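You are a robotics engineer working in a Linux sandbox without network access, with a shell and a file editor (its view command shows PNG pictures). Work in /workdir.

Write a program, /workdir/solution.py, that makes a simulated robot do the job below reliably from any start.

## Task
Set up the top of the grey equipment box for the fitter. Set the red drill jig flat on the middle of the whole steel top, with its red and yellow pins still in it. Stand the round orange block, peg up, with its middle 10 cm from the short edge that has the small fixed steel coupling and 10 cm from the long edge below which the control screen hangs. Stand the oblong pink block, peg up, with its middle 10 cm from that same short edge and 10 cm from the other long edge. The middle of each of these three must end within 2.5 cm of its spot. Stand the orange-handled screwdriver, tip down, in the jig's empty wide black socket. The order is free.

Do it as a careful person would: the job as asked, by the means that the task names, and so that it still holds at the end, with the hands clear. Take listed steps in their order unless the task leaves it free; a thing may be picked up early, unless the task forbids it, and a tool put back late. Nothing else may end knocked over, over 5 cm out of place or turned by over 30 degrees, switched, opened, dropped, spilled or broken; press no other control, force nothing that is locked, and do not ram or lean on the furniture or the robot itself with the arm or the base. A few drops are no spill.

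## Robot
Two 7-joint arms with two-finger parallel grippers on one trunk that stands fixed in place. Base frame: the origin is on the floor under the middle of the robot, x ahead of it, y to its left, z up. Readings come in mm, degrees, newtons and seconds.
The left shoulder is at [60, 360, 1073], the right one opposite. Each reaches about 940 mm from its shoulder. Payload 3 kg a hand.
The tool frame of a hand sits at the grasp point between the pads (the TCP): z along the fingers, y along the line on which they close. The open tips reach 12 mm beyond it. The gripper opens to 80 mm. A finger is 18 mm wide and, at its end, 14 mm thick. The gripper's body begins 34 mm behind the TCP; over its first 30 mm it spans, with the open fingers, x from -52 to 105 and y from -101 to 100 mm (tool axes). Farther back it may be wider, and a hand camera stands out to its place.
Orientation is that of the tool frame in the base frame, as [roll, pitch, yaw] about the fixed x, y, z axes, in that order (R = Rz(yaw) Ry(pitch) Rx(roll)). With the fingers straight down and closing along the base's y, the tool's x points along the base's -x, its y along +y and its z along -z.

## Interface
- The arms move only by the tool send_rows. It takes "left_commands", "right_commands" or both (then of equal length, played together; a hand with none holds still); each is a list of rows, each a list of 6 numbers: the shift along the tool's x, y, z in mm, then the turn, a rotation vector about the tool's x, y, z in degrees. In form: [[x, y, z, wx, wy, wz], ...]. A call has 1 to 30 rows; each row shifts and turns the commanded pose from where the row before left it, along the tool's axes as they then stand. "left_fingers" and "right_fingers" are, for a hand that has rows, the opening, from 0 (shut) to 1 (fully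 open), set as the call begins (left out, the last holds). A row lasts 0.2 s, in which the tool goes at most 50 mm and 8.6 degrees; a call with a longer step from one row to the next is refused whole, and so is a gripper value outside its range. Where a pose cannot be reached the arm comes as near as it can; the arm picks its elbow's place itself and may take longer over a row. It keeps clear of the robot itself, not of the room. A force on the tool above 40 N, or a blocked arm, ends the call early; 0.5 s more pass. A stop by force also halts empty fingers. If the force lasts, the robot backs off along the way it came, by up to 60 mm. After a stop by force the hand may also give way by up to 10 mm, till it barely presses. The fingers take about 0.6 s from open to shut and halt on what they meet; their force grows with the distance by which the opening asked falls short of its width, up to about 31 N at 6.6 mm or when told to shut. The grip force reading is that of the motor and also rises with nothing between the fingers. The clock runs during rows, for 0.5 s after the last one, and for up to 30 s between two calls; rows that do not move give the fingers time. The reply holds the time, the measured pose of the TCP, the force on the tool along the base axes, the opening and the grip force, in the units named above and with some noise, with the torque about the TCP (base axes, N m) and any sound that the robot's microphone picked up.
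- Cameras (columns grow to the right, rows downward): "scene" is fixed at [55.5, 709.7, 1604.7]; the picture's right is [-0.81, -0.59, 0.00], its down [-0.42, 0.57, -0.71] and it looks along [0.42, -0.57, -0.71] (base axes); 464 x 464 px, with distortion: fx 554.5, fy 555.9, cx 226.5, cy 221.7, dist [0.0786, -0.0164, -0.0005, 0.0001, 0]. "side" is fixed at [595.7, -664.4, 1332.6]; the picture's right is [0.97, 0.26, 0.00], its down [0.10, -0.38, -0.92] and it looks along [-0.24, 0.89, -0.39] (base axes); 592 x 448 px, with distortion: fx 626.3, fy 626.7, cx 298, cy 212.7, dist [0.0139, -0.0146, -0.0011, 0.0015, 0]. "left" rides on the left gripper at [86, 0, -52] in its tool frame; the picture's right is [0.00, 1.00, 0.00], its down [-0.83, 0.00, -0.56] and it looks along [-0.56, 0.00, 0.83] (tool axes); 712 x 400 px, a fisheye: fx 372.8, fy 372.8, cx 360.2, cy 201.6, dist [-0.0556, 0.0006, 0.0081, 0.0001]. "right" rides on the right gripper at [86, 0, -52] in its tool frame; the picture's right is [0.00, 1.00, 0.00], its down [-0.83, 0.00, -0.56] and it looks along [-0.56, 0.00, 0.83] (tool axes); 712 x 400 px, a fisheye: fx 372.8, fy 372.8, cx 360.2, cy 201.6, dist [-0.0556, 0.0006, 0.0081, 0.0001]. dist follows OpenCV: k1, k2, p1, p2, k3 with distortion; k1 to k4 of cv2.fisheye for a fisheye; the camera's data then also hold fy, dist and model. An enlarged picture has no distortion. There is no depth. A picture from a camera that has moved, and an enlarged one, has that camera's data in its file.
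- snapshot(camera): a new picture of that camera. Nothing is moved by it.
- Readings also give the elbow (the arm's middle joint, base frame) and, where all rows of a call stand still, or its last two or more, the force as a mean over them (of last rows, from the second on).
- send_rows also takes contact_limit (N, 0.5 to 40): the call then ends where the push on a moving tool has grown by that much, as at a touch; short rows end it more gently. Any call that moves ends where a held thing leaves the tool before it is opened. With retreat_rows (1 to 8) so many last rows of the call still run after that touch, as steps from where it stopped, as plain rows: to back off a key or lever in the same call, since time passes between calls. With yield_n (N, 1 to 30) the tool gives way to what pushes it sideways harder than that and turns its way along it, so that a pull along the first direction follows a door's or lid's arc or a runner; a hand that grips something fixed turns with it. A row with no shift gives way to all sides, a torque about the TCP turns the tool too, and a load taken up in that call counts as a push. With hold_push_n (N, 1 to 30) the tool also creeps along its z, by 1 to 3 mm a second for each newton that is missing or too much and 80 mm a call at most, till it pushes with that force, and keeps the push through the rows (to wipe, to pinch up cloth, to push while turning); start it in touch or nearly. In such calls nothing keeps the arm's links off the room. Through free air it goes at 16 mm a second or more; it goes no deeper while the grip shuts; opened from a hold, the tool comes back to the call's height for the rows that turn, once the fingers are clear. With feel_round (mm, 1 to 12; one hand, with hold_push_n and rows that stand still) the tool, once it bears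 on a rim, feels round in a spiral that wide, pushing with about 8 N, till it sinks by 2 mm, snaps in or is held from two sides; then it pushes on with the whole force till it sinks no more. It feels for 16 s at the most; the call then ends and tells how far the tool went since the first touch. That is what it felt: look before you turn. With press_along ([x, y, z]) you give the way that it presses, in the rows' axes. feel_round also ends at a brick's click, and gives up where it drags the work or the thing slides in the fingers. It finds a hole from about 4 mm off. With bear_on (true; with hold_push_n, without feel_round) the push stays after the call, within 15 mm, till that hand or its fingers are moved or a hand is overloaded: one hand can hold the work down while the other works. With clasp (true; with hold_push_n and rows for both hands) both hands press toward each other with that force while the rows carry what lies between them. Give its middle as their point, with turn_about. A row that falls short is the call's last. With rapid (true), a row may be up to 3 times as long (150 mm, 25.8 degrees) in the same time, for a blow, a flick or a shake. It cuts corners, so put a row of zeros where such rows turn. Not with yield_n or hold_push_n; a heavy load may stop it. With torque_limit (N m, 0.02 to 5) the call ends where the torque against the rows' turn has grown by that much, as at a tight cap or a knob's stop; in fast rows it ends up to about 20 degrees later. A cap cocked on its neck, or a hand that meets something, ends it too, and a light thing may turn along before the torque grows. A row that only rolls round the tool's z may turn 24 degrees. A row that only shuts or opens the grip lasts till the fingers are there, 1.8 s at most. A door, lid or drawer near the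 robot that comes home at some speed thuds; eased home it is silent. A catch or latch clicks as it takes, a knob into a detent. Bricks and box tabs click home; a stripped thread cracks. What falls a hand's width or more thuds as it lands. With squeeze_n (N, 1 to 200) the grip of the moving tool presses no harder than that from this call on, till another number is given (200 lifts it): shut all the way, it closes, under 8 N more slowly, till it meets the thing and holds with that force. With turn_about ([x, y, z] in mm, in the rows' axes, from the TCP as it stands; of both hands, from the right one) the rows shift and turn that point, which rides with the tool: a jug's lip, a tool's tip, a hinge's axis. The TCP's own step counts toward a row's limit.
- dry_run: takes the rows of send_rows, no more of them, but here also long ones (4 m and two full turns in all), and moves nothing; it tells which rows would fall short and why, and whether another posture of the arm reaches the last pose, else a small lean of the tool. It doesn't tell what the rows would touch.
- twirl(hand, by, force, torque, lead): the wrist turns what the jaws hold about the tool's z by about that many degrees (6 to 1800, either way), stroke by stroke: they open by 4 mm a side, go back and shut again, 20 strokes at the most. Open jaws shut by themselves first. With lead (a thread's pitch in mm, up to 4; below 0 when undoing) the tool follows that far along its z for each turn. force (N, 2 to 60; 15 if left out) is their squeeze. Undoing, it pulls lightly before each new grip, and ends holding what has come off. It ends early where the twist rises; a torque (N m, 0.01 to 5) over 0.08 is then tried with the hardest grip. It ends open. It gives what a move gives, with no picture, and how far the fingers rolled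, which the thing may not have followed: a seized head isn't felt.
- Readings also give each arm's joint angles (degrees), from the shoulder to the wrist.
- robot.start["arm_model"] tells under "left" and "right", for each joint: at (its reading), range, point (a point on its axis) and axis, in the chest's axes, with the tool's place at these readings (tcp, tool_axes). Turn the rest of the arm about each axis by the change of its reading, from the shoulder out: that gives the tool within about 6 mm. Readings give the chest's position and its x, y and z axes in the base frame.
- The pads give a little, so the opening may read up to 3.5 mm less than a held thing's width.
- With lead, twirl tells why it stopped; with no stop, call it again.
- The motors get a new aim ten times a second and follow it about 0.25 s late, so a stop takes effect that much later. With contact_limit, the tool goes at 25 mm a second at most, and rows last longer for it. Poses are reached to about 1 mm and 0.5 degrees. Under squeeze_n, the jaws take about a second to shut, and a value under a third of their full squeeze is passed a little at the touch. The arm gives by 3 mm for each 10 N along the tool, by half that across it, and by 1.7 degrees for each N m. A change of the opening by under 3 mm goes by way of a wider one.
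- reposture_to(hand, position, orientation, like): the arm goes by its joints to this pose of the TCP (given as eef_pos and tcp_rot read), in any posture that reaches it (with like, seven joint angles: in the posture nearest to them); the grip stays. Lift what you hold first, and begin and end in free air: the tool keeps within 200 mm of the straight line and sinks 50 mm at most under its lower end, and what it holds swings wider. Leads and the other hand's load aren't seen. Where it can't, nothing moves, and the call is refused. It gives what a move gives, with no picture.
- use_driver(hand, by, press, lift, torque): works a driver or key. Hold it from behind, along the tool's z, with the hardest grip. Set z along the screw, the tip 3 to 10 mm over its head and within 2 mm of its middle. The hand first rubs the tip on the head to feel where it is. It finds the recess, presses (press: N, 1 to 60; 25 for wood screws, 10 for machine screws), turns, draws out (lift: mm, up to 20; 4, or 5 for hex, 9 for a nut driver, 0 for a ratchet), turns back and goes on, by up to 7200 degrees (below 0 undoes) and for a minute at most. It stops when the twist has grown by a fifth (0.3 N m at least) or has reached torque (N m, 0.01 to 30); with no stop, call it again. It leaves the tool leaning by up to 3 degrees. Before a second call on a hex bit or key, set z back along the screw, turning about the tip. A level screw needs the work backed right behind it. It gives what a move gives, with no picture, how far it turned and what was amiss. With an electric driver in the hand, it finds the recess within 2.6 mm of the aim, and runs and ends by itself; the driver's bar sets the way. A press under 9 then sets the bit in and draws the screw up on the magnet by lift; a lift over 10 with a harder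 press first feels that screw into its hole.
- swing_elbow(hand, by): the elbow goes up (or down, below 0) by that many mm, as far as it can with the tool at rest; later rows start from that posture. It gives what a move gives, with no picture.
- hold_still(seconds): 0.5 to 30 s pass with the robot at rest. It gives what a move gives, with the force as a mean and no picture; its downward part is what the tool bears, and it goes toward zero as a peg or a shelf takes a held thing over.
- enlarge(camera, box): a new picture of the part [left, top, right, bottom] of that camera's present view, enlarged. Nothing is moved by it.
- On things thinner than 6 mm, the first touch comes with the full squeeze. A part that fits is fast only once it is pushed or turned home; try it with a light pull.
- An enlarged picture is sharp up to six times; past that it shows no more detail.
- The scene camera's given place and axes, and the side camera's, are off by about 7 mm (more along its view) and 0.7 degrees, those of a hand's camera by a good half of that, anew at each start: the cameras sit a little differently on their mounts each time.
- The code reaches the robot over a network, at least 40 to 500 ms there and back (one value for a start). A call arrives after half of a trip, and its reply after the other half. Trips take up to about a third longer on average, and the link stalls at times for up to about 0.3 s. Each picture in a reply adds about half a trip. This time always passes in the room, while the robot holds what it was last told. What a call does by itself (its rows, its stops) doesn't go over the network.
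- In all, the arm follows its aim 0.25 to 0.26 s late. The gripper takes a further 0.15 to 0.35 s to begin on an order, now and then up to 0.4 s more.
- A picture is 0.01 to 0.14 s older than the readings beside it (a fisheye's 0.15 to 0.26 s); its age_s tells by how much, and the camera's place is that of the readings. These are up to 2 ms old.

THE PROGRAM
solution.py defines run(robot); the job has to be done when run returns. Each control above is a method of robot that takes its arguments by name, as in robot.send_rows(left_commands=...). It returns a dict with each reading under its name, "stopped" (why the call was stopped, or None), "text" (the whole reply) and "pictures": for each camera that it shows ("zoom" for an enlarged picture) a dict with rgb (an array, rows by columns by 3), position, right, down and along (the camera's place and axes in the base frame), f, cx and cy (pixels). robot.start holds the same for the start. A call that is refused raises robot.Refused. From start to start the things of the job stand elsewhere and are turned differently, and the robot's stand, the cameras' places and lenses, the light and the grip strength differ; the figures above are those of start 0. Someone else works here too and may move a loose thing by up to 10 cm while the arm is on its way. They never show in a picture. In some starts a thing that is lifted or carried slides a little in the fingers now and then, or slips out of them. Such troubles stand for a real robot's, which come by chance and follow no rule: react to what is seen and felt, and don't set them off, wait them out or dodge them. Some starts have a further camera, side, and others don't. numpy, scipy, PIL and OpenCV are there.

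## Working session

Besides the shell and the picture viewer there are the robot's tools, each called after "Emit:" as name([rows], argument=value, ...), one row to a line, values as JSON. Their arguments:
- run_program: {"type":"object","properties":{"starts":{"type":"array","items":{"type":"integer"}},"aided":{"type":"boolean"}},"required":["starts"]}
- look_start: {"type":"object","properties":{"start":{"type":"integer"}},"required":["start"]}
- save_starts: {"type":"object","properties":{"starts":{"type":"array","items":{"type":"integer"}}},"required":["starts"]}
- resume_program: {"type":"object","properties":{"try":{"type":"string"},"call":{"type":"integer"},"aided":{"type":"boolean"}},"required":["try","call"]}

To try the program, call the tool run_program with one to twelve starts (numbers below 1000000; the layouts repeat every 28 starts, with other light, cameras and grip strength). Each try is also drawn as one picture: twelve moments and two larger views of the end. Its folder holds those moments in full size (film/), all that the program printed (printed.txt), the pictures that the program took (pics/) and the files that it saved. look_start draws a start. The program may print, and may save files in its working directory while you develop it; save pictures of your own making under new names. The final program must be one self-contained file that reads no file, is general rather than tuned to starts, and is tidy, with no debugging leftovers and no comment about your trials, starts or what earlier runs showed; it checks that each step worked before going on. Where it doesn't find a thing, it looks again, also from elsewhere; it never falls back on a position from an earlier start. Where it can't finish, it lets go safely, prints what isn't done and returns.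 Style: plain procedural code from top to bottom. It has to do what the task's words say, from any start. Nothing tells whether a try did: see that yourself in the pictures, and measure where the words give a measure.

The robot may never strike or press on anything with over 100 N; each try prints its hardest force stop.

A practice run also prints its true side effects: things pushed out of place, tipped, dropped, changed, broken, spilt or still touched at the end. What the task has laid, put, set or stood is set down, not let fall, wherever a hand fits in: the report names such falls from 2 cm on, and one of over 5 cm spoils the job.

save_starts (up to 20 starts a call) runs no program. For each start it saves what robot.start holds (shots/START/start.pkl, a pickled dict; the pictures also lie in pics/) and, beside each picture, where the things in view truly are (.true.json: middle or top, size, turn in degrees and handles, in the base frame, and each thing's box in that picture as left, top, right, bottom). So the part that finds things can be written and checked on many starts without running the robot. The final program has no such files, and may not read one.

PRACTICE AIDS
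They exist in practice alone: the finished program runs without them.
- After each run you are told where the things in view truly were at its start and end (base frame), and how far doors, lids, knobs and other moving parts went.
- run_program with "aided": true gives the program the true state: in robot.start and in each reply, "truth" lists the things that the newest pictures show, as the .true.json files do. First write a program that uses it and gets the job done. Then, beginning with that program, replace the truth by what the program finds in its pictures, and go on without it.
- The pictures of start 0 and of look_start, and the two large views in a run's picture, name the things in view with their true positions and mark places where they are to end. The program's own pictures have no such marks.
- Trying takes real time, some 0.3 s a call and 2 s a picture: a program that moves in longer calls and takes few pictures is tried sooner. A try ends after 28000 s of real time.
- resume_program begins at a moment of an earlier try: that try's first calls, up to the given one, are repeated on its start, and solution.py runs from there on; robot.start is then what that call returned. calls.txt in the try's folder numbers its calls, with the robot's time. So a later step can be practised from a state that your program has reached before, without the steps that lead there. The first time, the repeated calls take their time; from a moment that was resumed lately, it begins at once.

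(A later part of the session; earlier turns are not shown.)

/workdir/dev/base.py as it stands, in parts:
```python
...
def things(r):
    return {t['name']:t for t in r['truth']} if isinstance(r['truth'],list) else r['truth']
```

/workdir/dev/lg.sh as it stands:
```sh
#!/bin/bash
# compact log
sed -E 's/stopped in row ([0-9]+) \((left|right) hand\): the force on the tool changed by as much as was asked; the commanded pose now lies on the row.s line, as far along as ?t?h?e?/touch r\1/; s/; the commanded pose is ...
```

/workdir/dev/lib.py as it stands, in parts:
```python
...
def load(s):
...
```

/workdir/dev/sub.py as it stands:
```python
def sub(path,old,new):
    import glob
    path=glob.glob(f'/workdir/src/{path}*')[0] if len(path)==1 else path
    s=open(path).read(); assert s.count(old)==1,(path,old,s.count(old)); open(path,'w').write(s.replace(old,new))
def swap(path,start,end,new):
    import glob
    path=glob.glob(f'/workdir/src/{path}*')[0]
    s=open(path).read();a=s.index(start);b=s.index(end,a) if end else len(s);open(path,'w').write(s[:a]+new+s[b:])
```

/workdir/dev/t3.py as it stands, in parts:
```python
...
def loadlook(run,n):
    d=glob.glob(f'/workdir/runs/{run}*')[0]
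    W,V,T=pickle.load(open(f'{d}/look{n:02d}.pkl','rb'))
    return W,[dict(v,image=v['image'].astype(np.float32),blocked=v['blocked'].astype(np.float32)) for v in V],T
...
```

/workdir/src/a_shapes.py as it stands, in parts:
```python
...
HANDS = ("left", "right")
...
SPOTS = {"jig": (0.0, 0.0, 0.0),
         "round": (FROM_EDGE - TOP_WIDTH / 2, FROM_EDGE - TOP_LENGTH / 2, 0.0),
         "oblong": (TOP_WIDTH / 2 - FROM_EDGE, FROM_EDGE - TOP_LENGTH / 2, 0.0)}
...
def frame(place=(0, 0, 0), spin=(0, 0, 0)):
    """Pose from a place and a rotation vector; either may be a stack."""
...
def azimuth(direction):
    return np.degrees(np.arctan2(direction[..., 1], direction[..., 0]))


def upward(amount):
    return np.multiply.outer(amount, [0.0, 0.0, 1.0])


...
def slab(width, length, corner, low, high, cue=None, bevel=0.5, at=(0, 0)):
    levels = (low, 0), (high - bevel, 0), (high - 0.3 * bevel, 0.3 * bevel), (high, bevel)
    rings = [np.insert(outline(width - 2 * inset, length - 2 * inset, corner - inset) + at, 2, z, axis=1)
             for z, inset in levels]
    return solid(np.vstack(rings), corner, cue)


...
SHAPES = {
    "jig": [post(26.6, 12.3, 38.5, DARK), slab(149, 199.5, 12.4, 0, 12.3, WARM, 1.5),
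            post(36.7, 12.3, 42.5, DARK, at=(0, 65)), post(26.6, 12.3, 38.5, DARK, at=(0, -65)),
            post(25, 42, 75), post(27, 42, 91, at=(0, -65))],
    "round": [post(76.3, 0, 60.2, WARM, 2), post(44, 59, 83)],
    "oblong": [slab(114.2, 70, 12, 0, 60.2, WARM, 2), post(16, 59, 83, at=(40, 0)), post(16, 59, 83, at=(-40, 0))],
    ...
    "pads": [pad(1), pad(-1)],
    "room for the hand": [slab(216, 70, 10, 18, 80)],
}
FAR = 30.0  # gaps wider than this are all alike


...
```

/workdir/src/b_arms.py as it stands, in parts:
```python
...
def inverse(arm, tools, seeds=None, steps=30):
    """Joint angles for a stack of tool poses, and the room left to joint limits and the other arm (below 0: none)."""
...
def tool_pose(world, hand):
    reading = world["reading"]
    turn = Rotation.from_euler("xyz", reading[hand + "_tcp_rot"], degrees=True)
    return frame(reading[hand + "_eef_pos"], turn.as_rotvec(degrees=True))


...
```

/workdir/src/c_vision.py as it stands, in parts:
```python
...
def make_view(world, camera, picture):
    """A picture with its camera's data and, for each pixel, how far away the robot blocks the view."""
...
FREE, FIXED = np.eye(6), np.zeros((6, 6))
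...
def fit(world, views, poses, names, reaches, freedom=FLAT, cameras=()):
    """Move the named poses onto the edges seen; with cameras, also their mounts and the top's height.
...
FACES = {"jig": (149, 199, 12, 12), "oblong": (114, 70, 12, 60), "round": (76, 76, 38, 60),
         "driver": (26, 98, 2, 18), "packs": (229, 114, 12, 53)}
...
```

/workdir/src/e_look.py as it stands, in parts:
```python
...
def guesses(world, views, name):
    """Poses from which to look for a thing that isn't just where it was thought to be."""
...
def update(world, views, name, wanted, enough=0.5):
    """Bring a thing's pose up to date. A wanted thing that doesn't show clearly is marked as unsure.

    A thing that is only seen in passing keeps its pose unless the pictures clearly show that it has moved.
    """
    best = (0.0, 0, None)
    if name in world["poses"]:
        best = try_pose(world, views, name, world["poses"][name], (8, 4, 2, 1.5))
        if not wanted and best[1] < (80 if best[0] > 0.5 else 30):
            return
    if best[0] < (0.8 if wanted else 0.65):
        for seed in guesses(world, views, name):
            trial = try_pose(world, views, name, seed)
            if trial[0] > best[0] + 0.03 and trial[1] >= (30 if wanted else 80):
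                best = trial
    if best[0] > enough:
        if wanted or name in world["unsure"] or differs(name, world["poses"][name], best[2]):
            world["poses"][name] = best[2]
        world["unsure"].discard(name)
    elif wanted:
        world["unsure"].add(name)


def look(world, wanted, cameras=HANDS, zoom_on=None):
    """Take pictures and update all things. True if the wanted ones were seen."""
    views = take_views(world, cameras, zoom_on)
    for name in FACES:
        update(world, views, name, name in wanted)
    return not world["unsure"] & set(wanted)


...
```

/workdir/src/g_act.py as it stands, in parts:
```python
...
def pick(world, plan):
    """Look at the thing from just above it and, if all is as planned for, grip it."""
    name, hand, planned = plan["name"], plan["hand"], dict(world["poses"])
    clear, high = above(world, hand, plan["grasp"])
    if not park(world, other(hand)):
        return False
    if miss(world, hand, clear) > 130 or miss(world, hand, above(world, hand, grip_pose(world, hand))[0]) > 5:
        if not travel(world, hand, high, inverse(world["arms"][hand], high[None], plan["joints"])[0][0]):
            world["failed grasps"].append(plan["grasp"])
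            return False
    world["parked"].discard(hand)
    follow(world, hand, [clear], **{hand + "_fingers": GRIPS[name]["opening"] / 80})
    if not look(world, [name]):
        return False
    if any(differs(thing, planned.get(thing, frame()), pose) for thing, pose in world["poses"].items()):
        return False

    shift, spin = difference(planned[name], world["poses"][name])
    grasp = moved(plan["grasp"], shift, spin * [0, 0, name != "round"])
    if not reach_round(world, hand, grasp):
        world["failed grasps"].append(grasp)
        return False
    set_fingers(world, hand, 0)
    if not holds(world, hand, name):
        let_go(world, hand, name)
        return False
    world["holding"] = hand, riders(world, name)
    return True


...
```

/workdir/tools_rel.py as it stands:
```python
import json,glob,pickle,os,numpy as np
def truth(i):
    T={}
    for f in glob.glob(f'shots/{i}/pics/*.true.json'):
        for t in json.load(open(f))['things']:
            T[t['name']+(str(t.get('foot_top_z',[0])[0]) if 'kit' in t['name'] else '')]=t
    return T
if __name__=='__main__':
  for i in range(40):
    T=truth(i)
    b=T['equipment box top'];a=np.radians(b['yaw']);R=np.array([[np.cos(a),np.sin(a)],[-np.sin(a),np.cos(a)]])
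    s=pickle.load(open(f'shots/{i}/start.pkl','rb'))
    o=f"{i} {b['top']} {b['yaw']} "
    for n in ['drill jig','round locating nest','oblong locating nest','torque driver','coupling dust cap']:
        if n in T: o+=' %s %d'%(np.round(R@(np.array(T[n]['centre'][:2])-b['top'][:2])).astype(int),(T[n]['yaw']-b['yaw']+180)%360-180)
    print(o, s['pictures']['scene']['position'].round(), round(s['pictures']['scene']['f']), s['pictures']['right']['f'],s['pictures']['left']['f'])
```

```bash
cd /workdir; dev/lg.sh 025_start303 230; cat dev/t3.py | head -40; cut -c1-100 runs/025_start303/calls.txt | head -70 | tr '\n' ';'; echo; cut -c1-100 runs/024_start303/calls.txt | head -70 | tr '\n' ';'
```

```text
[56s/95] survey True jig [0.2 0.8] oblong [0.8 0.9] round [0.2 0.7] driver [0.5 0.5 1. ] packs [4.2 2.2] height 867.0 pads [array([0.1, 1. , -1.2]), array([-0.1, 1.1, -1.7])] top [751.9 94.2 867. ] -0.0
[56s/96] PLAN round left h-10 t0 at[578.2 360.7 919.3] c18 lift9 turn0 to[626.9 -149.8]
[92s/119] look 10 ['round'] True jig:0.80/46 oblong:0.61/18 round:0.90/134 driver:0.85/101 packs:0.83/53 | jig [0.2 0.8] oblong [0.8 0.9] round [0.1 1.5] driver [0.5 0.5 1. ] packs [4.2 2.2]
[102s/127] reach True [-0.2 0.3 -0.1] [0.1 -0. -0.1]
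[104s/130] fingers left 0 -> 74.9 42.1 [0.1, 0.1, 0.4]
[105s/132] gripcheck 11 round [0. 0. 0.] [-0. 0. 0.] ['0.88/72'] round [0.1 1.5]
[133s/164] stop left touch r8 [627.3 -151.3 918.4] [0.2, -0.3, -1.7] [0.01, 0.0, -0.01] 74.9
[135s/165] fingers left 80.0 -> 80.1 0.1 [-0.2, 0.0, -0.1]
[138s/171] look 12 ['round'] True jig:0.80/39 oblong:0.00/0 round:0.81/141 driver:0.71/90 packs:0.13/13 | jig [0.2 0.8] oblong [0.8 0.9] round [0. 0.7] driver [0.5 0.5 1. ] packs [4.2 2.2]
[138s/171] PLAN jig left h-60 t27 at[861.4 142.1 910.3] c24 lift9 turn0 to[751.1 95.5]
[146s/180] look 13 ['jig'] True jig:0.95/283 oblong:0.00/0 round:0.66/49 driver:0.74/44 packs:0.70/23 | jig [0.5 1.1] oblong [0.8 0.9] round [0. 0.7] driver [0.5 0.5 1. ] packs [4.2 2.2]
[153s/185] reach True [-0.4 -0.5 -0.4] [0.1 0.3 0.1]
[154s/186] fingers left 0 -> 26.5 41.9 [0.1, -1.2, 0.6]
[156s/189] gripcheck 14 jig [0. 0. 0.] [-0. -0. -0.] ['0.80/188'] jig [0.5 1.1]
[157s/191] follow True left [-0.4 0.5 4.4] [-0.7 -0.1 -0.1] [8.6, 55.0, 6.3, 63.1, 20.1, 45.3, -60.7] 
[162s/200] follow True left [1.9 -0.5 -3.9] [0.3 0.2 -0.2] [11.5, 35.1, 9.2, 97.7, 26.5, 29.2, -62.9] 
[166s/204] stop left touch r12 [749.6 94.9 909.7] [-0.5, -0.2, -6.9] [0.01, 0.03, -0.04] 26.5
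[168s/207] fingers left 50.5 -> 50.6 0.1 [0.6, 0.3, -0.8]
[171s/212] look 15 ['jig'] True jig:0.96/285 oblong:0.23/3 round:0.75/81 driver:0.85/95 packs:0.52/11 | jig [0.5 1.7] oblong [0.8 0.9] round [0. 0.7] driver [0.5 0.5 1. ] packs [4.2 2.2]
[171s/217] PLAN oblong left h1 t20 at[916.7 365.9 919.1] c90 lift68 turn0 to[696.7 -54.1]
[183s/227] look 16 ['oblong'] True jig:0.84/52 oblong:0.89/147 round:0.75/30 driver:0.76/44 packs:0.76/31 | jig [0.5 1.7] oblong [0.3 0.7] round [0. 0.7] driver [0.5 0.5 1. ] packs [4.2 2.2]
[193s/233] reach True [-0.2 -0.6 -0.2] [0.2 0. -0. ]
[194s/235] fingers left 0 -> 70.0 41.5 [-1.7, -0.8, 2.5]
[196s/237] gripcheck 17 oblong [0. 0. 0.] [0. 0. -0.] ['0.71/45'] oblong [0.3 0.7]
[231s/275] stop left touch r6 [696.4 -54.2 918.5] [0.0, -0.2, -2.1] [-0.01, -0.03, 0.0] 70.0
[232s/276] fingers left 80.0 -> 80.0 0.0 [-0.7, -0.3, -0.8]
[236s/282] look 18 ['oblong'] True jig:0.88/142 oblong:0.64/169>0.64/169 round:0.81/87 driver:0.69/44 packs:0.31/16 | jig [0.5 1.7] oblong [-0.3 1.4] round [0. 0.7] driver [0.5 0.5 1. ] packs [4.2 2.2]
[236s/283] PLAN oblong right h1 t20 at[703.6 -52.5 915.1] c30 lift21 turn-0 to[883.7 -149.7]
[249s/295] look 19 ['oblong'] True jig:0.91/196 oblong:0.14/176>0.94/170 round:0.77/71 driver:0.77/54 packs:0.85/63 | jig [0.5 1.7] oblong [-0. 0.9] round [0. 0.7] driver [0.5 0.5 1. ] packs [4.2 2.2]
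[249s/295] pick gave up
[249s/296] PLAN oblong right h1 t27 at[742.5 -80.1 923. ] c56 lift21 turn-0 to[875.4 -149.8]
[253s/300] look 20 ['oblong'] True jig:0.91/157 oblong:0.91/157 round:0.40/15 driver:0.76/48 packs:0.83/54 | jig [0.5 1.7] oblong [-0.2 1.1] round [0. 0.7] driver [0.5 0.5 1. ] packs [4.2 2.2]
[264s/307] reach True [0. -1. 0.5] [0.2 -0.3 -0.2]
[265s/308] fingers right 0 -> 69.6 42.3 [1.0, 0.0, 0.8]
[266s/311] gripcheck 21 oblong [0. 0. 0.] [-0. -0. 0.] ['0.86/118'] oblong [-0.1 0.1]
[277s/321] stop right touch r8 [875.9 -150.1 936. ] [-0.8, -0.9, -2.5] [-0.03, -0.03, 0.04] 69.5
[278s/322] fingers right 80.0 -> 79.8 0.1 [0.6, -0.4, -0.4]
[282s/327] look 22 ['oblong'] True jig:0.85/64 oblong:0.91/162 round:0.41/19 driver:0.78/48 packs:0.80/54 | jig [0.5 1.7] oblong [-0.6 0.4] round [0. 0.7] driver [0.5 0.5 1. ] packs [4.2 2.2]
[282s/331] plan_stand 18
[282s/331] PLAN driver left h-90 t-20 at[602.5 67.2 885.1] c18 az-90 lev20 camDN
[296s/342] look 23 ['driver'] True jig:0.96/243 oblong:0.78/35 round:0.75/30 driver:0.92/236 packs:0.00/0 | jig [0.5 1.7] oblong [-0.6 0.4] round [0. 0.7] driver [0.6 0.9 1. ] packs [4.2 2.2]
[308s/350] reach True [-0.7 0.5 1.2] [0. 0.1 0. ]
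[310s/352] fingers left 0 -> 29.2 42.4 [-0.7, 0.8, 0.5]
[311s/361] look 24 ['driver'] True jig:0.95/197 oblong:0.33/5 round:0.78/36 driver:0.79/251>0.82/254 packs:0.85/56 | jig [0.5 1.7] oblong [-0.6 0.4] round [0. 0.7] driver [0. 1.2 0.8] packs [2.2 2.2]
[311s/361] plan_stand 10
[320s/378] look 25 ['driver'] True jig:0.95/307 oblong:0.78/35 round:0.86/133 driver:0.74/324>0.77/335 packs:0.52/11 | jig [0.5 1.7] oblong [-0.6 0.4] round [0. 0.7] driver [-0.5 4.8 1. ] tilt90 packs [4.2 2.2]
[320s/378] tip [-148.2 -87.3 62.4] 1.2317599532950656
[320s/378] plan_stand 10
[328s/392] look 26 ['driver'] True jig:0.94/375 oblong:0.82/133 round:0.46/69>0.46/69 driver:0.81/351 packs:0.62/94>0.62/94 | jig [0.5 1.7] oblong [-0.6 0.4] round [0. 0.7] driver [-0.2 4.6 1.1] tilt90 packs [4.2 2.2]
[328s/392] tip [-0.8 0.6 59.5] 0.20884650801896423
[342s/407] stop left touch r12 [751.2 160.7 973.4] [-0.3, -1.0, 0.9] [-0.05, 0.02, 0.0] 29.3
[342s/407] seat True
[343s/408] fingers left 53.3 -> 53.2 0.1 [-0.7, 0.3, 0.0]
[353s/419] look 27 ('round', 'jig', 'oblong', 'driver') True jig:0.93/223 oblong:0.92/117 round:0.86/93 driver:0.90/168 packs:0.93/203 | jig [0.2 1. ] oblong [-0.9 0.8] round [-0.7 0.1] driver [0.6 0.2 0.9] tilt96 packs [4.2 2.2]
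[353s/419] tip [0.9 -2.5 -0.2] 5.938586155727266
[355s/422] END
exec(open('dev/lib.py').read())
def loadlook(run,n):
    d=glob.glob(f'/workdir/runs/{run}*')[0]
    W,V,T=pickle.load(open(f'{d}/look{n:02d}.pkl','rb'))
    return W,[dict(v,image=v['image'].astype(np.float32),blocked=v['blocked'].astype(np.float32)) for v in V],T
if __name__=='__main__':
  for n in map(int,sys.argv[2:]):
    W,V,T=loadlook(sys.argv[1],n);t0=time.time()
    W['unsure'].discard('driver')
    sc=[]
    for s in guesses(W,V,'driver'):
        r=try_pose(W,V,'driver',s);sc.append(f'{r[0]:.2f}')
    update(W,V,'driver',True)
    print(n,[v['camera'] for v in V],sc,W['unsure'],tip_in_jig(W),placed(W['poses']['driver'],[0,25.2,0])-T['driver']['centre'] if T else '',f'{time.time()-t0:.1f}s')
1 3.1 s reposture_to;2 6.6 s reposture_to;3 7.7 s hold_still;4 7.8 s snapshot;5 8.0 s snapshot;6 8.4 s snapshot;7 8.6 s snapshot;8 22.0 s reposture_to;9 23.1 s hold_still;10 23.3 s snapshot;11 25.2 s reposture_to;12 26.3 s hold_still;13 26.4 s snapshot;14 28.6 s reposture_to;15 29.7 s hold_still;16 29.8 s snapshot;17 31.9 s reposture_to;18 33.1 s hold_still;19 33.3 s snapshot;20 37.0 s reposture_to;21 40.3 s reposture_to;22 41.5 s hold_still;23 41.6 s snapshot;24 45.7 s reposture_to;25 46.9 s hold_still;26 47.0 s snapshot;27 50.8 s reposture_to;28 51.9 s hold_still;29 52.0 s snapshot;30 54.9 s reposture_to;31 56.0 s hold_still;32 56.1 s snapshot;33 89.2 s reposture_to;34 90.5 s send_rows;35 91.6 s hold_still;36 91.7 s snapshot;37 91.9 s snapshot;38 93.0 s send_rows;39 94.0 s send_rows;40 94.8 s send_rows;41 96.8 s send_rows;42 97.7 s send_rows;43 98.5 s send_rows;44 99.3 s send_rows;45 102.5 s send_rows;46 104.3 s send_rows;47 105.4 s hold_still;48 105.5 s snapshot;49 106.7 s send_rows;50 127.8 s send_rows;51 131.1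 s send_rows;52 133.4 s send_rows;53 134.6 s send_rows;54 136.0 s send_rows;55 136.8 s send_rows;56 138.0 s hold_still;57 138.1 s snapshot;58 138.3 s snapshot;59 140.6 s send_rows;60 143.6 s reposture_to;61 145.0 s send_rows;62 146.1 s hold_still;63 146.3 s snapshot;64 146.5 s snapshot;65 149.2 s send_rows;66 150.0 s send_rows;67 153.2 s send_rows;68 154.4 s send_rows;69 155.6 s hold_still;70 155.7 s snapshot;
1 3.5 s reposture_to;2 6.9 s reposture_to;3 8.1 s hold_still;4 8.3 s snapshot;5 8.6 s snapshot;6 8.8 s snapshot;7 9.0 s snapshot;8 22.4 s reposture_to;9 23.5 s hold_still;10 23.6 s snapshot;11 25.6 s reposture_to;12 26.7 s hold_still;13 26.8 s snapshot;14 28.9 s reposture_to;15 30.0 s hold_still;16 30.1 s snapshot;17 32.3 s reposture_to;18 33.4 s hold_still;19 33.5 s snapshot;20 37.2 s reposture_to;21 40.6 s reposture_to;22 41.7 s hold_still;23 41.8 s snapshot;24 46.0 s reposture_to;25 47.1 s hold_still;26 47.2 s snapshot;27 51.0 s reposture_to;28 52.1 s hold_still;29 52.2 s snapshot;30 55.3 s reposture_to;31 56.4 s hold_still;32 56.5 s snapshot;33 83.9 s reposture_to;34 85.1 s send_rows;35 86.2 s hold_still;36 86.3 s snapshot;37 86.5 s snapshot;38 87.6 s send_rows;39 88.4 s send_rows;40 89.2 s send_rows;41 91.3 s send_rows;42 92.1 s send_rows;43 92.9 s send_rows;44 93.7 s send_rows;45 97.0 s send_rows;46 98.7 s send_rows;47 99.8 s hold_still;48 99.9 s snapshot;49 101.1 s send_rows;50 105.0 s send_rows;51 106.3 s send_rows;52 107.6 s send_rows;53 108.6 s send_rows;54 110.0 s send_rows;55 110.8 s send_rows;56 112.0 s hold_still;57 112.1 s snapshot;58 112.3 s snapshot;59 114.3 s send_rows;60 115.4 s hold_still;61 115.5 s snapshot;62 115.7 s snapshot;63 116.8 s send_rows;64 118.8 s send_rows;65 119.7 s send_rows;66 120.5 s send_rows;67 121.3 s send_rows;68 124.5 s send_rows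;69 126.1 s send_rows;70 127.2 s hold_still;
```

```bash
cd /workdir; cat dev/lib.py | head -50; cat runs/024_start303/pics/217_left.json; cat runs/024_start303/pics/231_zoom.json
```

```text
import pickle,sys,time,glob,os
for f in sorted(glob.glob('/workdir/src/*.py')): exec(compile(open(f).read(),f,'exec'))
np.set_printoptions(precision=2,suppress=True,linewidth=170)
sys.path.insert(0,'/workdir')
from tools_rel import truth
NM={'drill jig':'jig','round locating nest':'round','oblong locating nest':'oblong','torque driver':'driver','sealed kit pack':'packs'}
def true_poses(T):
    P={}
    for t in T:
        if t['name'] in NM:
            n=NM[t['name']];P[n]=frame([*t['centre'][:2],866.],[0,0,t['yaw']])
            if n=='driver':P[n]=P[n]@frame([0,-25.2,13])
    top=P['jig']@frame([-110,-50,0])
    return P,top
def blank(st):
    return dict(reading=st,arms={h:read_arm(st,h) for h in HANDS},mounts={c:np.zeros(6) for c in MOUNT_DOUBT},height=866.,poses={},unsure=set(),**{"pad shifts":{h:np.eye(4) for h in HANDS},"failed grasps":[],"holding":None})
def load(s):
    P=pickle.load(open(f'/workdir/data/v{s}.pkl','rb'));st=pickle.load(open(f'/workdir/shots/{s}/start.pkl','rb'));W=blank(st)
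    lines=[l for l in open(f'/workdir/runs/006_start{s}/printed.txt') if l.startswith(('left','right'))]
    import re
    qs={h:[np.array(re.findall(r'\[(.*?)\]',l)[2].split(),float) for l in lines if l.startswith(h)] for h in HANDS}
    views=[];k={h:0 for h in HANDS}
    for i,p in enumerate(P):
        r=dict(st)
        if i>=4:
            for h in HANDS:
                if p['cam']==h:k[h]+=1
                q=qs[h][k[h] if p['cam']==h else 0];T=forward(W['arms'][h],q[None])[0][0]
                if p['cam']==h:
                    fr=lambda c:np.r_[np.c_[c['right'],c['down'],c['along'],c['position']],[[0,0,0,1]]]
                    W['reading']=st;T=fr(p['pic'])@np.linalg.inv(fr(st['pictures'][h]))@tool_pose(W,h)
                r[h+'_joint angles']=q;r[h+'_eef_pos']=T[:3,3];r[h+'_tcp_rot']=Rotation.from_matrix(T[:3,:3]).as_euler('xyz',degrees=True)
        W['reading']=r;views.append(make_view(W,p['cam'],p['pic']))
    return (views,W,*true_poses(P[0]['read']['truth']))
def loadstart(s):
    st=pickle.load(open(f'/workdir/shots/{s}/start.pkl','rb'));W=blank(st)
    return ([make_view(W,c,p) for c,p in st['pictures'].items()],W,*true_poses(truth(s).values()))
def draw(W,v,poses,k=1.5,block=True):
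    im=v['image'].copy()
    if block: im[v['blocked']<9e3]*=[.7,1,.7]
    im=cv2.resize(im.astype(np.uint8),None,fx=k,fy=k,interpolation=cv2.INTER_CUBIC)
    for n in poses:
        for e in find_edges(W,v,poses,n,2):
            p=(project(W,v,e[:3])+.5)*k-.5
            cv2.circle(im,tuple(int(x) for x in p),1,(0,255,0) if e[8]>.2 and abs(e[6])<1.2+1/e[7] else (0,0,255),-1)
    if 'top' in W:
        o=outline(450,688,40);o=np.vstack([np.linspace(a,b,max(2,int(np.linalg.norm(a-b)/15))) for a,b in zip(o,np.roll(o,1,0))])
        for p in (project(W,v,placed(W['top'],np.insert(o,2,0,axis=1)))+.5)*k-.5:cv2.circle(im,tuple(int(x) for x in p),1,(255,0,255),-1)
    return im
def sheet(ims,path,cols=2):
{"position": [599.4, 166.4, 986.2], "right": [0.9999, 0.0114, 0.0008], "down": [0.0049, -0.4815, 0.8764], "along": [0.0104, -0.8763, -0.4815], "f": 372.8, "cx": 360.2, "cy": 201.6, "fy": 372.8, "dist": [-0.0556, 0.0006, 0.0081, 0.0001], "model": "fisheye", "age_s": 0.228}{"position": [893.5, 784.6, 1556.1], "right": [-0.941, 0.3385, 0.0], "down": [0.2232, 0.6206, -0.7517], "along": [-0.2544, -0.7073, -0.6596], "f": 1776.0, "cx": 223.3, "cy": 287.6, "age_s": 0.115}
```

```bash
cd /workdir; cat > dev/replay.py <<'E'
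# replay the looks of a clean run from its pictures alone (joints by IK)
exec(open('dev/lib.py').read())
import json
from PIL import Image
def fr(c):return np.r_[np.c_[c['right'],c['down'],c['along'],c['position']],[[0,0,0,1]]]
def looks(run,W,st):
    d=glob.glob(f'runs/{run}*')[0]
    W0=dict(W,reading=st);off={h:np.linalg.inv(fr(st['pictures'][h]))@tool_pose(W0,h) for h in HANDS}
    groups=[];last=-9
    for f in sorted(glob.glob(d+'/pics/*.json')):
        n=int(f.split('/')[-1][:3]);cam=f[:-5].split('_')[-1];p=json.load(open(f));p['rgb']=np.array(Image.open(f[:-5]+'.png').convert('RGB'))
        if n-last>1:groups.append([])
        last=n;groups[-1].append((n,cam,p))
    r=dict(st)
    for g in groups:
        for n,cam,p in g:
            if cam in HANDS:
                T=fr(p)@off[cam];r[cam+'_eef_pos']=T[:3,3];r[cam+'_tcp_rot']=Rotation.from_matrix(T[:3,:3]).as_euler('xyz',degrees=True)
                r[cam+'_joint angles']=inverse(W['arms'][cam],T[None])[0][0]
        W['reading']=dict(r);V=[]
        for n,cam,p in g:
            if cam=='zoom':V[-1]=make_view(W,V[-1]['camera'],p)
            else:V.append(make_view(W,cam,p))
        yield g[0][0],V
E
cat > /tmp/r1.py <<'E'
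exec(open('dev/replay.py').read())
exec(open('dev/t3.py').read().split("if __name__")[0])
W,_,T=loadlook('025_start303',10)
st=pickle.load(open('shots/0/start.pkl','rb'))
sc=[];_t=try_pose
def try_pose(*a,**k):
    r=_t(*a,**k)
    if a[2]=='driver':sc.append(f'{r[0]:.2f}/{r[1]}@{azimuth(r[2][:3,1]):.0f}')
    return r
want={43:'round',68:'round',72:'round',93:'round',100:'jig',123:'jig',130:'oblong',153:'oblong',161:'oblong',181:'oblong',188:'oblong',209:'oblong',217:'driver'}
W['holding']=None
for n,V in looks('024_start303',W,st):
    if n in want:
        sc.clear()
        for name in FACES:update(W,V,name,name==want[n])
        print(n,want[n],sc,W['poses']['driver'][:3,3],W['poses']['driver'][:3,1],W['unsure'],{k:W['poses'][k][:2,3].round() for k in SPOTS})
E
export OMP_NUM_THREADS=1 OPENBLAS_NUM_THREADS=1; python /tmp/r1.py
```

```text
43 round ['0.82/84@90'] [602.55  65.29 880.02] [-0.  1.  0.] set() {'jig': array([862., 141.]), 'round': array([578., 361.]), 'oblong': array([918., 366.])}
68 round ['0.87/112@90'] [602.55  65.29 880.02] [-0.  1.  0.] set() {'jig': array([862., 141.]), 'round': array([579., 297.]), 'oblong': array([918., 366.])}
72 round ['0.88/116@90'] [602.55  65.29 880.02] [-0.  1.  0.] set() {'jig': array([862., 141.]), 'round': array([579., 296.]), 'oblong': array([918., 366.])}
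93 round ['0.64/101@89', '0.00/0@90', '0.00/0@120', '0.00/0@150', '0.00/0@180', '0.00/0@-150', '0.00/0@-120', '0.00/0@-90', '0.00/0@-60', '0.00/0@-30', '0.00/0@-0', '0.00/0@30', '0.00/0@60', '0.68/100@89', '0.48/125@-100'] [594.05  45.8  895.94] [ 0.02  1.   -0.07] {'round'} {'jig': array([862., 141.]), 'round': array([579., 296.]), 'oblong': array([918., 366.])}
100 jig ['0.74/48@89'] [594.05  45.8  895.94] [ 0.02  1.   -0.07] {'round'} {'jig': array([862., 141.]), 'round': array([579., 296.]), 'oblong': array([918., 366.])}
123 jig ['0.47/129@90', '0.39/140@97', '0.25/73@146', '0.22/149@16', '0.13/5@155', '0.00/0@-150', '0.00/0@-120', '0.00/0@-90', '0.00/3@-60', '0.00/3@-30', '0.00/3@-0', '0.00/2@30', '0.00/0@16', '0.85/92@91', '0.55/104@-90'] [602.06  66.29 880.02] [-0.01  1.    0.  ] {'round'} {'jig': array([752.,  93.]), 'round': array([579., 296.]), 'oblong': array([918., 366.])}
130 oblong ['0.74/44@90'] [602.06  66.29 880.02] [-0.01  1.    0.  ] {'round'} {'jig': array([752.,  93.]), 'round': array([579., 296.]), 'oblong': array([917., 366.])}
153 oblong ['0.64/46@90'] [602.06  66.29 880.02] [-0.01  1.    0.  ] {'round', 'oblong'} {'jig': array([752.,  93.]), 'round': array([579., 296.]), 'oblong': array([917., 366.])}
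161 oblong ['0.73/50@91'] [602.06  66.29 880.02] [-0.01  1.    0.  ] {'round'} {'jig': array([752.,  93.]), 'round': array([579., 296.]), 'oblong': array([698., -54.])}
181 oblong ['0.78/48@91'] [602.06  66.29 880.02] [-0.01  1.    0.  ] {'round'} {'jig': array([752.,  93.]), 'round': array([579., 296.]), 'oblong': array([746., -86.])}
188 oblong ['0.81/65@92'] [602.06  66.29 880.02] [-0.01  1.    0.  ] {'round'} {'jig': array([752.,  93.]), 'round': array([579., 296.]), 'oblong': array([744., -88.])}
209 oblong ['0.76/48@91'] [602.06  66.29 880.02] [-0.01  1.    0.  ] {'round'} {'jig': array([752.,  93.]), 'round': array([579., 296.]), 'oblong': array([ 879., -151.])}
217 driver ['0.91/200@90'] [602.33  66.38 880.02] [0. 1. 0.] {'round'} {'jig': array([752.,  93.]), 'round': array([579., 296.]), 'oblong': array([ 879., -151.])}
```

```bash
cd /workdir; python - <<'E'
s=open('/tmp/r1.py').read()
s=s.replace("        sc.clear()\n","""        sc.clear()
        if n in put:W['poses'][want[n]][:2,3]=put[n]
""").replace("W['holding']=None","W['holding']=None;put={68:(579,297),93:(627,-150),123:(752,94),153:(698,-54),181:(746,-86),209:(878,-150)};want[262]='driver'")
open('/tmp/r1.py','w').write(s)
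E
export OMP_NUM_THREADS=1 OPENBLAS_NUM_THREADS=1; python /tmp/r1.py; python - <<'E'
from PIL import Image,ImageDraw
d='runs/024_start303/pics/'
N=['043_left','068_left','093_left','094_right','123_left','153_left','181_left','182_right','209_left']
W,H=500,281
o=Image.new('RGB',(3*W,3*H))
for i,n in enumerate(N):
    t=Image.open(d+n+'.png').convert('RGB').resize((W,H));ImageDraw.Draw(t).text((3,3),n,fill='yellow',stroke_width=1,stroke_fill='black');o.paste(t,(i%3*W,i//3*H))
o.save('/tmp/a.png')
E
```

```text
43 round ['0.82/84@90'] [602.55  65.29 880.02] [-0.  1.  0.] set() {'jig': array([862., 141.]), 'round': array([578., 361.]), 'oblong': array([918., 366.])}
68 round ['0.87/112@90'] [602.55  65.29 880.02] [-0.  1.  0.] set() {'jig': array([862., 141.]), 'round': array([579., 296.]), 'oblong': array([918., 366.])}
72 round ['0.88/116@90'] [602.55  65.29 880.02] [-0.  1.  0.] set() {'jig': array([862., 141.]), 'round': array([579., 296.]), 'oblong': array([918., 366.])}
93 round ['0.64/101@89', '0.00/0@90', '0.00/0@120', '0.00/0@150', '0.00/0@180', '0.00/0@-150', '0.00/0@-120', '0.00/0@-90', '0.00/0@-60', '0.00/0@-30', '0.00/0@-0', '0.00/0@30', '0.00/0@60', '0.68/100@89', '0.48/125@-100'] [594.05  45.8  895.94] [ 0.02  1.   -0.07] set() {'jig': array([862., 141.]), 'round': array([ 627., -150.]), 'oblong': array([918., 366.])}
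100 jig ['0.74/48@89'] [594.05  45.8  895.94] [ 0.02  1.   -0.07] set() {'jig': array([862., 141.]), 'round': array([ 627., -150.]), 'oblong': array([918., 366.])}
123 jig ['0.47/129@90', '0.41/140@98', '0.25/73@146', '0.20/161@14', '0.13/5@155', '0.00/0@-150', '0.00/0@-120', '0.00/0@-90', '0.00/3@-60', '0.00/3@-30', '0.00/3@-0', '0.00/2@30', '0.00/0@15', '0.85/92@91', '0.55/104@-90'] [602.06  66.29 880.02] [-0.01  1.    0.  ] set() {'jig': array([752.,  93.]), 'round': array([ 627., -150.]), 'oblong': array([918., 366.])}
130 oblong ['0.74/44@90'] [602.06  66.29 880.02] [-0.01  1.    0.  ] set() {'jig': array([752.,  93.]), 'round': array([ 627., -150.]), 'oblong': array([917., 366.])}
153 oblong ['0.64/46@90'] [602.06  66.29 880.02] [-0.01  1.    0.  ] set() {'jig': array([752.,  93.]), 'round': array([ 627., -150.]), 'oblong': array([697., -53.])}
161 oblong ['0.73/50@91'] [602.06  66.29 880.02] [-0.01  1.    0.  ] set() {'jig': array([752.,  93.]), 'round': array([ 627., -150.]), 'oblong': array([698., -54.])}
181 oblong ['0.78/48@91'] [602.06  66.29 880.02] [-0.01  1.    0.  ] set() {'jig': array([752.,  93.]), 'round': array([ 627., -150.]), 'oblong': array([746., -86.])}
188 oblong ['0.81/65@92'] [602.06  66.29 880.02] [-0.01  1.    0.  ] set() {'jig': array([752.,  93.]), 'round': array([ 627., -150.]), 'oblong': array([744., -88.])}
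209 oblong ['0.76/48@91'] [602.06  66.29 880.02] [-0.01  1.    0.  ] set() {'jig': array([752.,  93.]), 'round': array([ 627., -150.]), 'oblong': array([ 879., -151.])}
217 driver ['0.91/200@90'] [602.33  66.38 880.02] [0. 1. 0.] set() {'jig': array([752.,  93.]), 'round': array([ 627., -150.]), 'oblong': array([ 879., -151.])}
262 driver ['0.92/204@90'] [603.22  64.88 880.02] [0. 1. 0.] set() {'jig': array([752.,  93.]), 'round': array([ 627., -150.]), 'oblong': array([ 879., -151.])}
```

View /tmp/a.png

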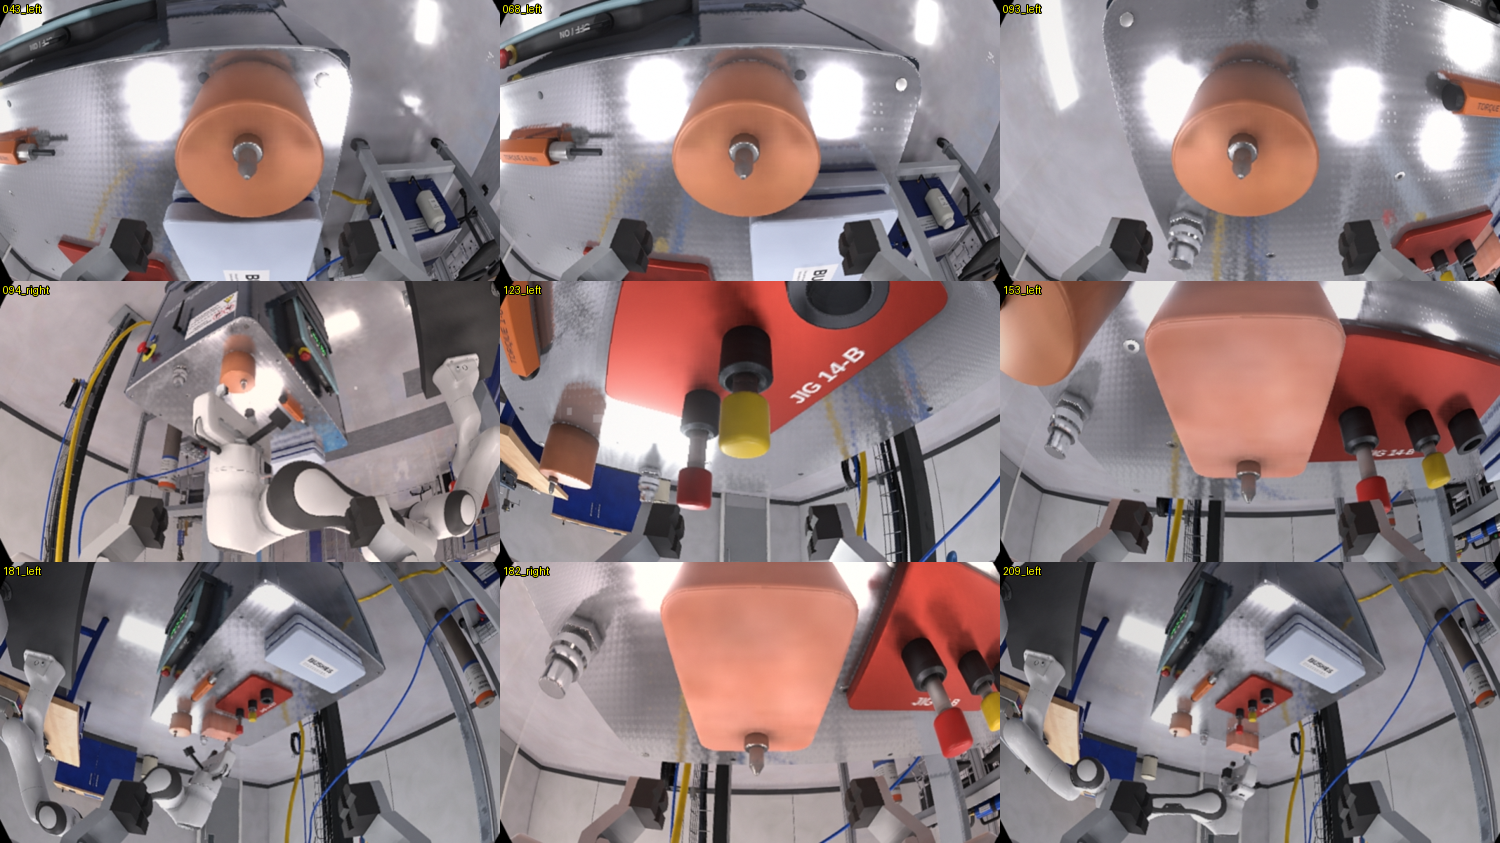

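```bash
cd /workdir; nproc; cat > dev/t11.py <<'E'
exec(open('dev/t3.py').read().split("if __name__")[0])
import re
from multiprocessing import Pool
def one(job):
    run,n=job
    W,V,T=loadlook(run,n)
    if 'holding' not in W or 'failed grasps' not in W:return None
    try:
        update(W,V,'driver',True)
        p=W['poses']['driver'];a=try_pose(W,V,'driver',p,(8,4,2,1.5))
        b=try_pose(W,V,'driver',p@frame(spin=upward(180)),(8,4,2,1.5))
    except Exception as e:return None
    return run,n,bool(W['holding']),len(V),round(p[2,1],1),round(a[0],2),a[1],round(b[0],2),b[1],'driver' in W['unsure']
if __name__=='__main__':
    J=[]
    for f in sorted(glob.glob('runs/0[12]*/log.txt')):
        run=f.split('/')[1]
        if int(run[:3])<14:continue
        for n in re.findall(r"look (\d+) \['driver'\]",open(f).read()):
            if os.path.exists(f'runs/{run}/look{int(n):02d}.pkl'):J.append((run,int(n)))
    print(len(J))
    R=[r for r in Pool(os.cpu_count()).map(one,J,1) if r]
    pickle.dump(R,open('/tmp/flip.pkl','wb'))
    for kind,f in (('lying',lambda r:not r[2]),('held flat',lambda r:r[2] and r[4]>-.5),('held up',lambda r:r[2] and r[4]<=-.5)):
        S=sorted([r for r in R if f(r)],key=lambda r:r[5]-r[7]);print(kind,len(S),np.percentile([r[5]-r[7] for r in S],[0,5,25,50,100]))
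        for r in S[:6]:print('  ',*r)
E
export OMP_NUM_THREADS=1 OPENBLAS_NUM_THREADS=1; time python dev/t11.py
```

```text
2
218
lying 59 [0.04 0.08 0.1  0.17 0.29]
   023_start239 24 False 2 0.0 0.87 251 0.83 210 False
   017_start193 19 False 2 0.0 0.94 209 0.87 199 False
   015_start125 19 False 2 0.0 0.91 209 0.84 200 False
   020_start237 23 False 2 0.0 0.94 213 0.86 203 False
   016_start155 22 False 2 0.0 0.91 208 0.83 196 False
   023_start239 25 False 2 0.0 0.91 211 0.83 201 False
held flat 47 [-0.06  0.04  0.2   0.36  0.78]
   015_start112 22 True 1 -0.1 0.88 187 0.94 170 False
   015_start126 20 True 1 -0.1 0.8 201 0.78 35 False
   015_start125 20 True 1 -0.1 0.88 195 0.85 55 False
   016_start155 23 True 3 -0.0 0.73 382 0.67 177 False
   014_start68 17 True 1 -0.1 0.76 195 0.7 57 False
   023_start239 23 True 4 -0.0 0.82 445 0.73 294 False
held up 112 [-0.09  0.02  0.11  0.17  0.53]
   020_start235 22 True 4 -1.0 0.58 583 0.67 427 False
   016_start155 25 True 3 -1.0 0.74 460 0.74 351 False
   014_start68 21 True 4 -1.0 0.73 670 0.72 499 False
   015_start112 24 True 3 -1.0 0.86 378 0.85 290 False
   015_start116 21 True 4 -1.0 0.64 583 0.63 501 False
   020_start237 25 True 4 -1.0 0.73 470 0.72 295 False
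real	1m36.233s
user	2m44.636s
sys	0m17.423s
```

```bash
cd /workdir; cat > dev/t12.py <<'E'
exec(open('dev/t3.py').read().split("if __name__")[0])
import re
from multiprocessing import Pool
SHAPES['ends']=SHAPES['driver'][1:]
def ends(W,V,p):
    poses={**{k:v for k,v in W['poses'].items() if k not in W['unsure']},'driver':p,'ends':p}
    return fit(W,V,poses,['ends'],(2,),FIXED)['ends']
def one(job):
    run,n=job
    W,V,T=loadlook(run,n)
    if 'holding' not in W or 'failed grasps' not in W:return None
    update(W,V,'driver',True)
    p=W['poses']['driver'];a=ends(W,V,p);b=ends(W,V,p@frame(spin=upward(180)))
    # and starting from the wrong way round
    q=try_pose(W,V,'driver',p@frame(spin=upward(180)),(8,4,2,1.5))[2];c=ends(W,V,q@frame(spin=upward(180)));d=ends(W,V,q)
    m=lambda a,b:int((2*a[0]-a[1])-(2*b[0]-b[1]))
    return run,n,bool(W['holding']),len(V),round(p[2,1],1),m(a,b),m(c,d),*(f'{x[0]}/{x[1]}' for x in (a,b,c,d)),'driver' in W['unsure']
if __name__=='__main__':
    J=[r[:2] for r in pickle.load(open('/tmp/flip.pkl','rb'))]
    R=[r for r in Pool(os.cpu_count()).map(one,J,1) if r]
    for kind,f in (('lying',lambda r:not r[2]),('held flat',lambda r:r[2] and r[4]>-.5),('held up',lambda r:r[2] and r[4]<=-.5)):
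        S=sorted([r for r in R if f(r)],key=lambda r:min(r[5:7]));print(kind,len(S),np.percentile([r[5] for r in S],[0,5,25,50,100]),np.percentile([r[6] for r in S],[0,5,25,50,100]))
        for r in S[:8]:print('  ',*r)
E
export OMP_NUM_THREADS=1 OPENBLAS_NUM_THREADS=1; time python dev/t12.py
```

```text
lying 59 [ 38.   42.6  52.   91.  125. ] [ 37.   42.8  51.5  89.  123. ]
   015_start125 19 False 2 0.0 38 37 29/36 6/28 29/36 6/27 False
   014_start68 18 False 2 0.0 39 41 24/33 7/38 24/33 6/38 False
   017_start193 19 False 2 0.0 39 39 35/38 11/29 35/38 11/29 False
   014_start74 19 False 2 0.0 43 43 28/41 2/32 28/41 2/32 False
   015_start126 19 False 2 0.0 46 43 32/37 5/29 31/38 5/29 False
   020_start237 23 False 2 0.0 43 43 37/38 11/29 37/38 11/29 False
   023_start239 25 False 2 0.0 45 43 31/37 4/28 31/37 5/28 False
   015_start125 27 False 2 0.0 46 44 32/38 4/28 31/38 4/28 False
held flat 47 [ 37.   49.9  82.  150.  246. ] [-50.  37.  81. 138. 255.]
   017_start195 26 True 3 0.3 46 -50 47/50 0/2 0/50 0/0 False
   016_start155 23 True 3 -0.0 205 9 217/236 9/25 120/232 14/29 False
   014_start78 17 True 1 -0.0 59 37 15/15 9/62 13/25 21/78 False
   017_start195 25 True 3 0.3 37 37 39/41 0/0 39/41 0/0 False
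   017_start195 24 True 3 0.3 46 44 48/50 0/0 47/50 0/0 False
   015_start135 23 True 1 -0.0 67 50 18/18 3/55 10/15 20/85 False
   014_start73 20 True 1 -0.0 65 70 34/42 2/43 34/42 3/50 False
   015_start138 20 True 1 -0.0 65 73 19/22 0/49 16/16 0/57 False
held up 112 [ 45.    81.55 114.75 155.5  293.  ] [ 18.    57.85  99.   126.5  251.  ]
   017_start195 22 True 3 -1.0 81 18 77/135 31/124 56/138 39/122 False
   015_start116 22 True 4 -1.0 175 26 154/219 24/134 98/229 33/125 False
   015_start125 26 True 3 -1.0 198 33 198/198 0/0 98/163 0/0 False
   014_start62 22 True 4 -1.0 45 51 19/49 13/82 19/49 11/84 False
   015_start116 21 True 4 -1.0 138 46 142/213 37/141 109/222 42/134 False
   017_start189 22 True 4 -1.0 52 65 52/140 23/134 60/141 25/136 False
   014_start62 21 True 4 -1.0 53 54 20/48 11/83 21/49 11/83 False
   014_start62 19 True 4 -1.0 82 61 104/154 27/82 94/169 21/84 False
real	1m10.632s
user	2m13.883s
sys	0m2.890s
```

```bash
cd /workdir; cp -r src src_bak6; python - <<'E'
exec(open('dev/sub.py').read())
sub('a','''    "room for the hand": [slab(216, 70, 10, 18, 80)],
}
''','''    "room for the hand": [slab(216, 70, 10, 18, 80)],
}
SHAPES["cap and shaft"] = SHAPES["driver"][1:]
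''')
sub('e','''        for seed in guesses(world, views, name):
            trial = try_pose(world, views, name, seed)
            if trial[0] > best[0] + 0.03 and trial[1] >= max(30 if wanted else 80, 0.5 * best[0] * best[1]):
                best = trial
''','''        to_beat = best[0] + (0.03 if wanted else 0.15)
        for seed in guesses(world, views, name):
            trial = try_pose(world, views, name, seed)
            if trial[0] > to_beat and trial[1] >= max(30 if wanted else 80, 0.5 * best[0] * best[1]):
                best, to_beat = trial, trial[0] + 0.03
''')
sub('e','''def look(world, wanted, cameras=HANDS, zoom_on=None):
    """Take pictures and update all things. True if the wanted ones were seen."""
    views = take_views(world, cameras, zoom_on)
    for name in FACES:
        update(world, views, name, name in wanted)
''','''def tell_ends_apart(world, views):
    """Turn the lying screwdriver's pose the way round that its black cap and shaft show, or mark it as unsure."""
    choices, scores = world["poses"]["driver"] @ frame(spin=upward([0, 180])), []
    for pose in choices:
        poses = {**world["poses"], "driver": pose, "cap and shaft": pose}
        matched, count = fit(world, views, poses, ["cap and shaft"], (2,), FIXED)["cap and shaft"]
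        scores.append(2 * matched - count)
    if np.ptp(scores) < 15:
        world["unsure"].add("driver")
    else:
        world["poses"]["driver"] = choices[np.argmax(scores)]


def look(world, wanted, cameras=HANDS, zoom_on=None):
    """Take pictures and update all things. True if the wanted ones were seen."""
    views = take_views(world, cameras, zoom_on)
    for name in FACES:
        update(world, views, name, name in wanted)
    if "driver" in set(wanted) - world["unsure"] and not world["holding"] and abs(world["poses"]["driver"][2, 1]) < 0.5:
        tell_ends_apart(world, views)
''')
sub('g','''    if not look(world, [name]):
        return False
    if any(differs''','''    if not look(world, [name]):
        world["failed grasps"].append(plan["grasp"])
        return False
    if any(differs''')
E
awk 'length>120{print FILENAME": "FNR": "length}' src/*.py
cat >> /tmp/r1.py <<'E'
# forced flip on the pick look of the original try
W,_,T=loadlook('025_start303',23);W['holding']=None
for n,V in looks('024_start303',W,st):
    if n in(217,262,278):
        for flip in (0,180):
            W['poses']['driver']=frame([602.5,65.3,880],[0,0,flip]);sc.clear()
            take_views=lambda *a:V
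            print(n,flip,look(W,['driver']),sc[:1],W['poses']['driver'][:3,3],W['poses']['driver'][:3,1])
E
export OMP_NUM_THREADS=1 OPENBLAS_NUM_THREADS=1; python /tmp/r1.py | cut -c1-250
```

```text
43 round ['0.82/84@90'] [602.55  65.29 880.02] [-0.  1.  0.] set() {'jig': array([862., 141.]), 'round': array([578., 361.]), 'oblong': array([918., 366.])}
68 round ['0.87/112@90'] [602.55  65.29 880.02] [-0.  1.  0.] set() {'jig': array([862., 141.]), 'round': array([579., 296.]), 'oblong': array([918., 366.])}
72 round ['0.88/116@90'] [602.55  65.29 880.02] [-0.  1.  0.] set() {'jig': array([862., 141.]), 'round': array([579., 296.]), 'oblong': array([918., 366.])}
93 round ['0.64/101@89', '0.00/0@90', '0.00/0@120', '0.00/0@150', '0.00/0@180', '0.00/0@-150', '0.00/0@-120', '0.00/0@-90', '0.00/0@-60', '0.00/0@-30', '0.00/0@-0', '0.00/0@30', '0.00/0@60', '0.68/100@89', '0.48/125@-100'] [594.67  47.68 894.29] [ 0.
100 jig ['0.75/47@89'] [594.67  47.68 894.29] [ 0.02  1.   -0.06] set() {'jig': array([862., 141.]), 'round': array([ 627., -150.]), 'oblong': array([918., 366.])}
123 jig ['0.47/129@90', '0.41/140@98', '0.25/73@146', '0.20/161@14', '0.13/5@155', '0.00/0@-150', '0.00/0@-120', '0.00/0@-90', '0.00/3@-60', '0.00/3@-30', '0.00/3@-0', '0.00/2@30', '0.00/0@15', '0.85/92@91', '0.55/104@-90'] [602.06  66.29 880.02] [-0
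130 oblong ['0.74/44@90'] [602.06  66.29 880.02] [-0.01  1.    0.  ] set() {'jig': array([752.,  93.]), 'round': array([ 627., -150.]), 'oblong': array([917., 366.])}
153 oblong ['0.64/46@90'] [602.06  66.29 880.02] [-0.01  1.    0.  ] set() {'jig': array([752.,  93.]), 'round': array([ 627., -150.]), 'oblong': array([697., -53.])}
161 oblong ['0.73/50@91'] [602.06  66.29 880.02] [-0.01  1.    0.  ] set() {'jig': array([752.,  93.]), 'round': array([ 627., -150.]), 'oblong': array([698., -54.])}
181 oblong ['0.78/48@91'] [602.06  66.29 880.02] [-0.01  1.    0.  ] set() {'jig': array([752.,  93.]), 'round': array([ 627., -150.]), 'oblong': array([746., -86.])}
188 oblong ['0.81/65@92'] [602.06  66.29 880.02] [-0.01  1.    0.  ] set() {'jig': array([752.,  93.]), 'round': array([ 627., -150.]), 'oblong': array([744., -88.])}
209 oblong ['0.76/48@91'] [602.06  66.29 880.02] [-0.01  1.    0.  ] set() {'jig': array([752.,  93.]), 'round': array([ 627., -150.]), 'oblong': array([ 879., -151.])}
217 driver ['0.91/200@90'] [602.33  66.38 880.02] [0. 1. 0.] set() {'jig': array([752.,  93.]), 'round': array([ 627., -150.]), 'oblong': array([ 879., -151.])}
262 driver ['0.92/204@90'] [603.22  64.87 880.02] [0. 1. 0.] set() {'jig': array([752.,  93.]), 'round': array([ 627., -150.]), 'oblong': array([ 879., -151.])}
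217 0 True ['0.91/200@90'] [602.33  66.36 880.  ] [0. 1. 0.]
217 180 True ['0.81/210@-90'] [602.33  66.54 880.  ] [-0.  1.  0.]
262 0 True ['0.92/205@90'] [603.22  64.84 880.  ] [0. 1. 0.]
262 180 True ['0.82/214@-90'] [603.23  65.03 880.  ] [0. 1. 0.]
278 0 True ['0.90/239@90'] [603.29  64.17 880.  ] [0. 1. 0.]
278 180 True ['0.71/218@-90'] [603.29  64.19 880.02] [0. 1. 0.]
```

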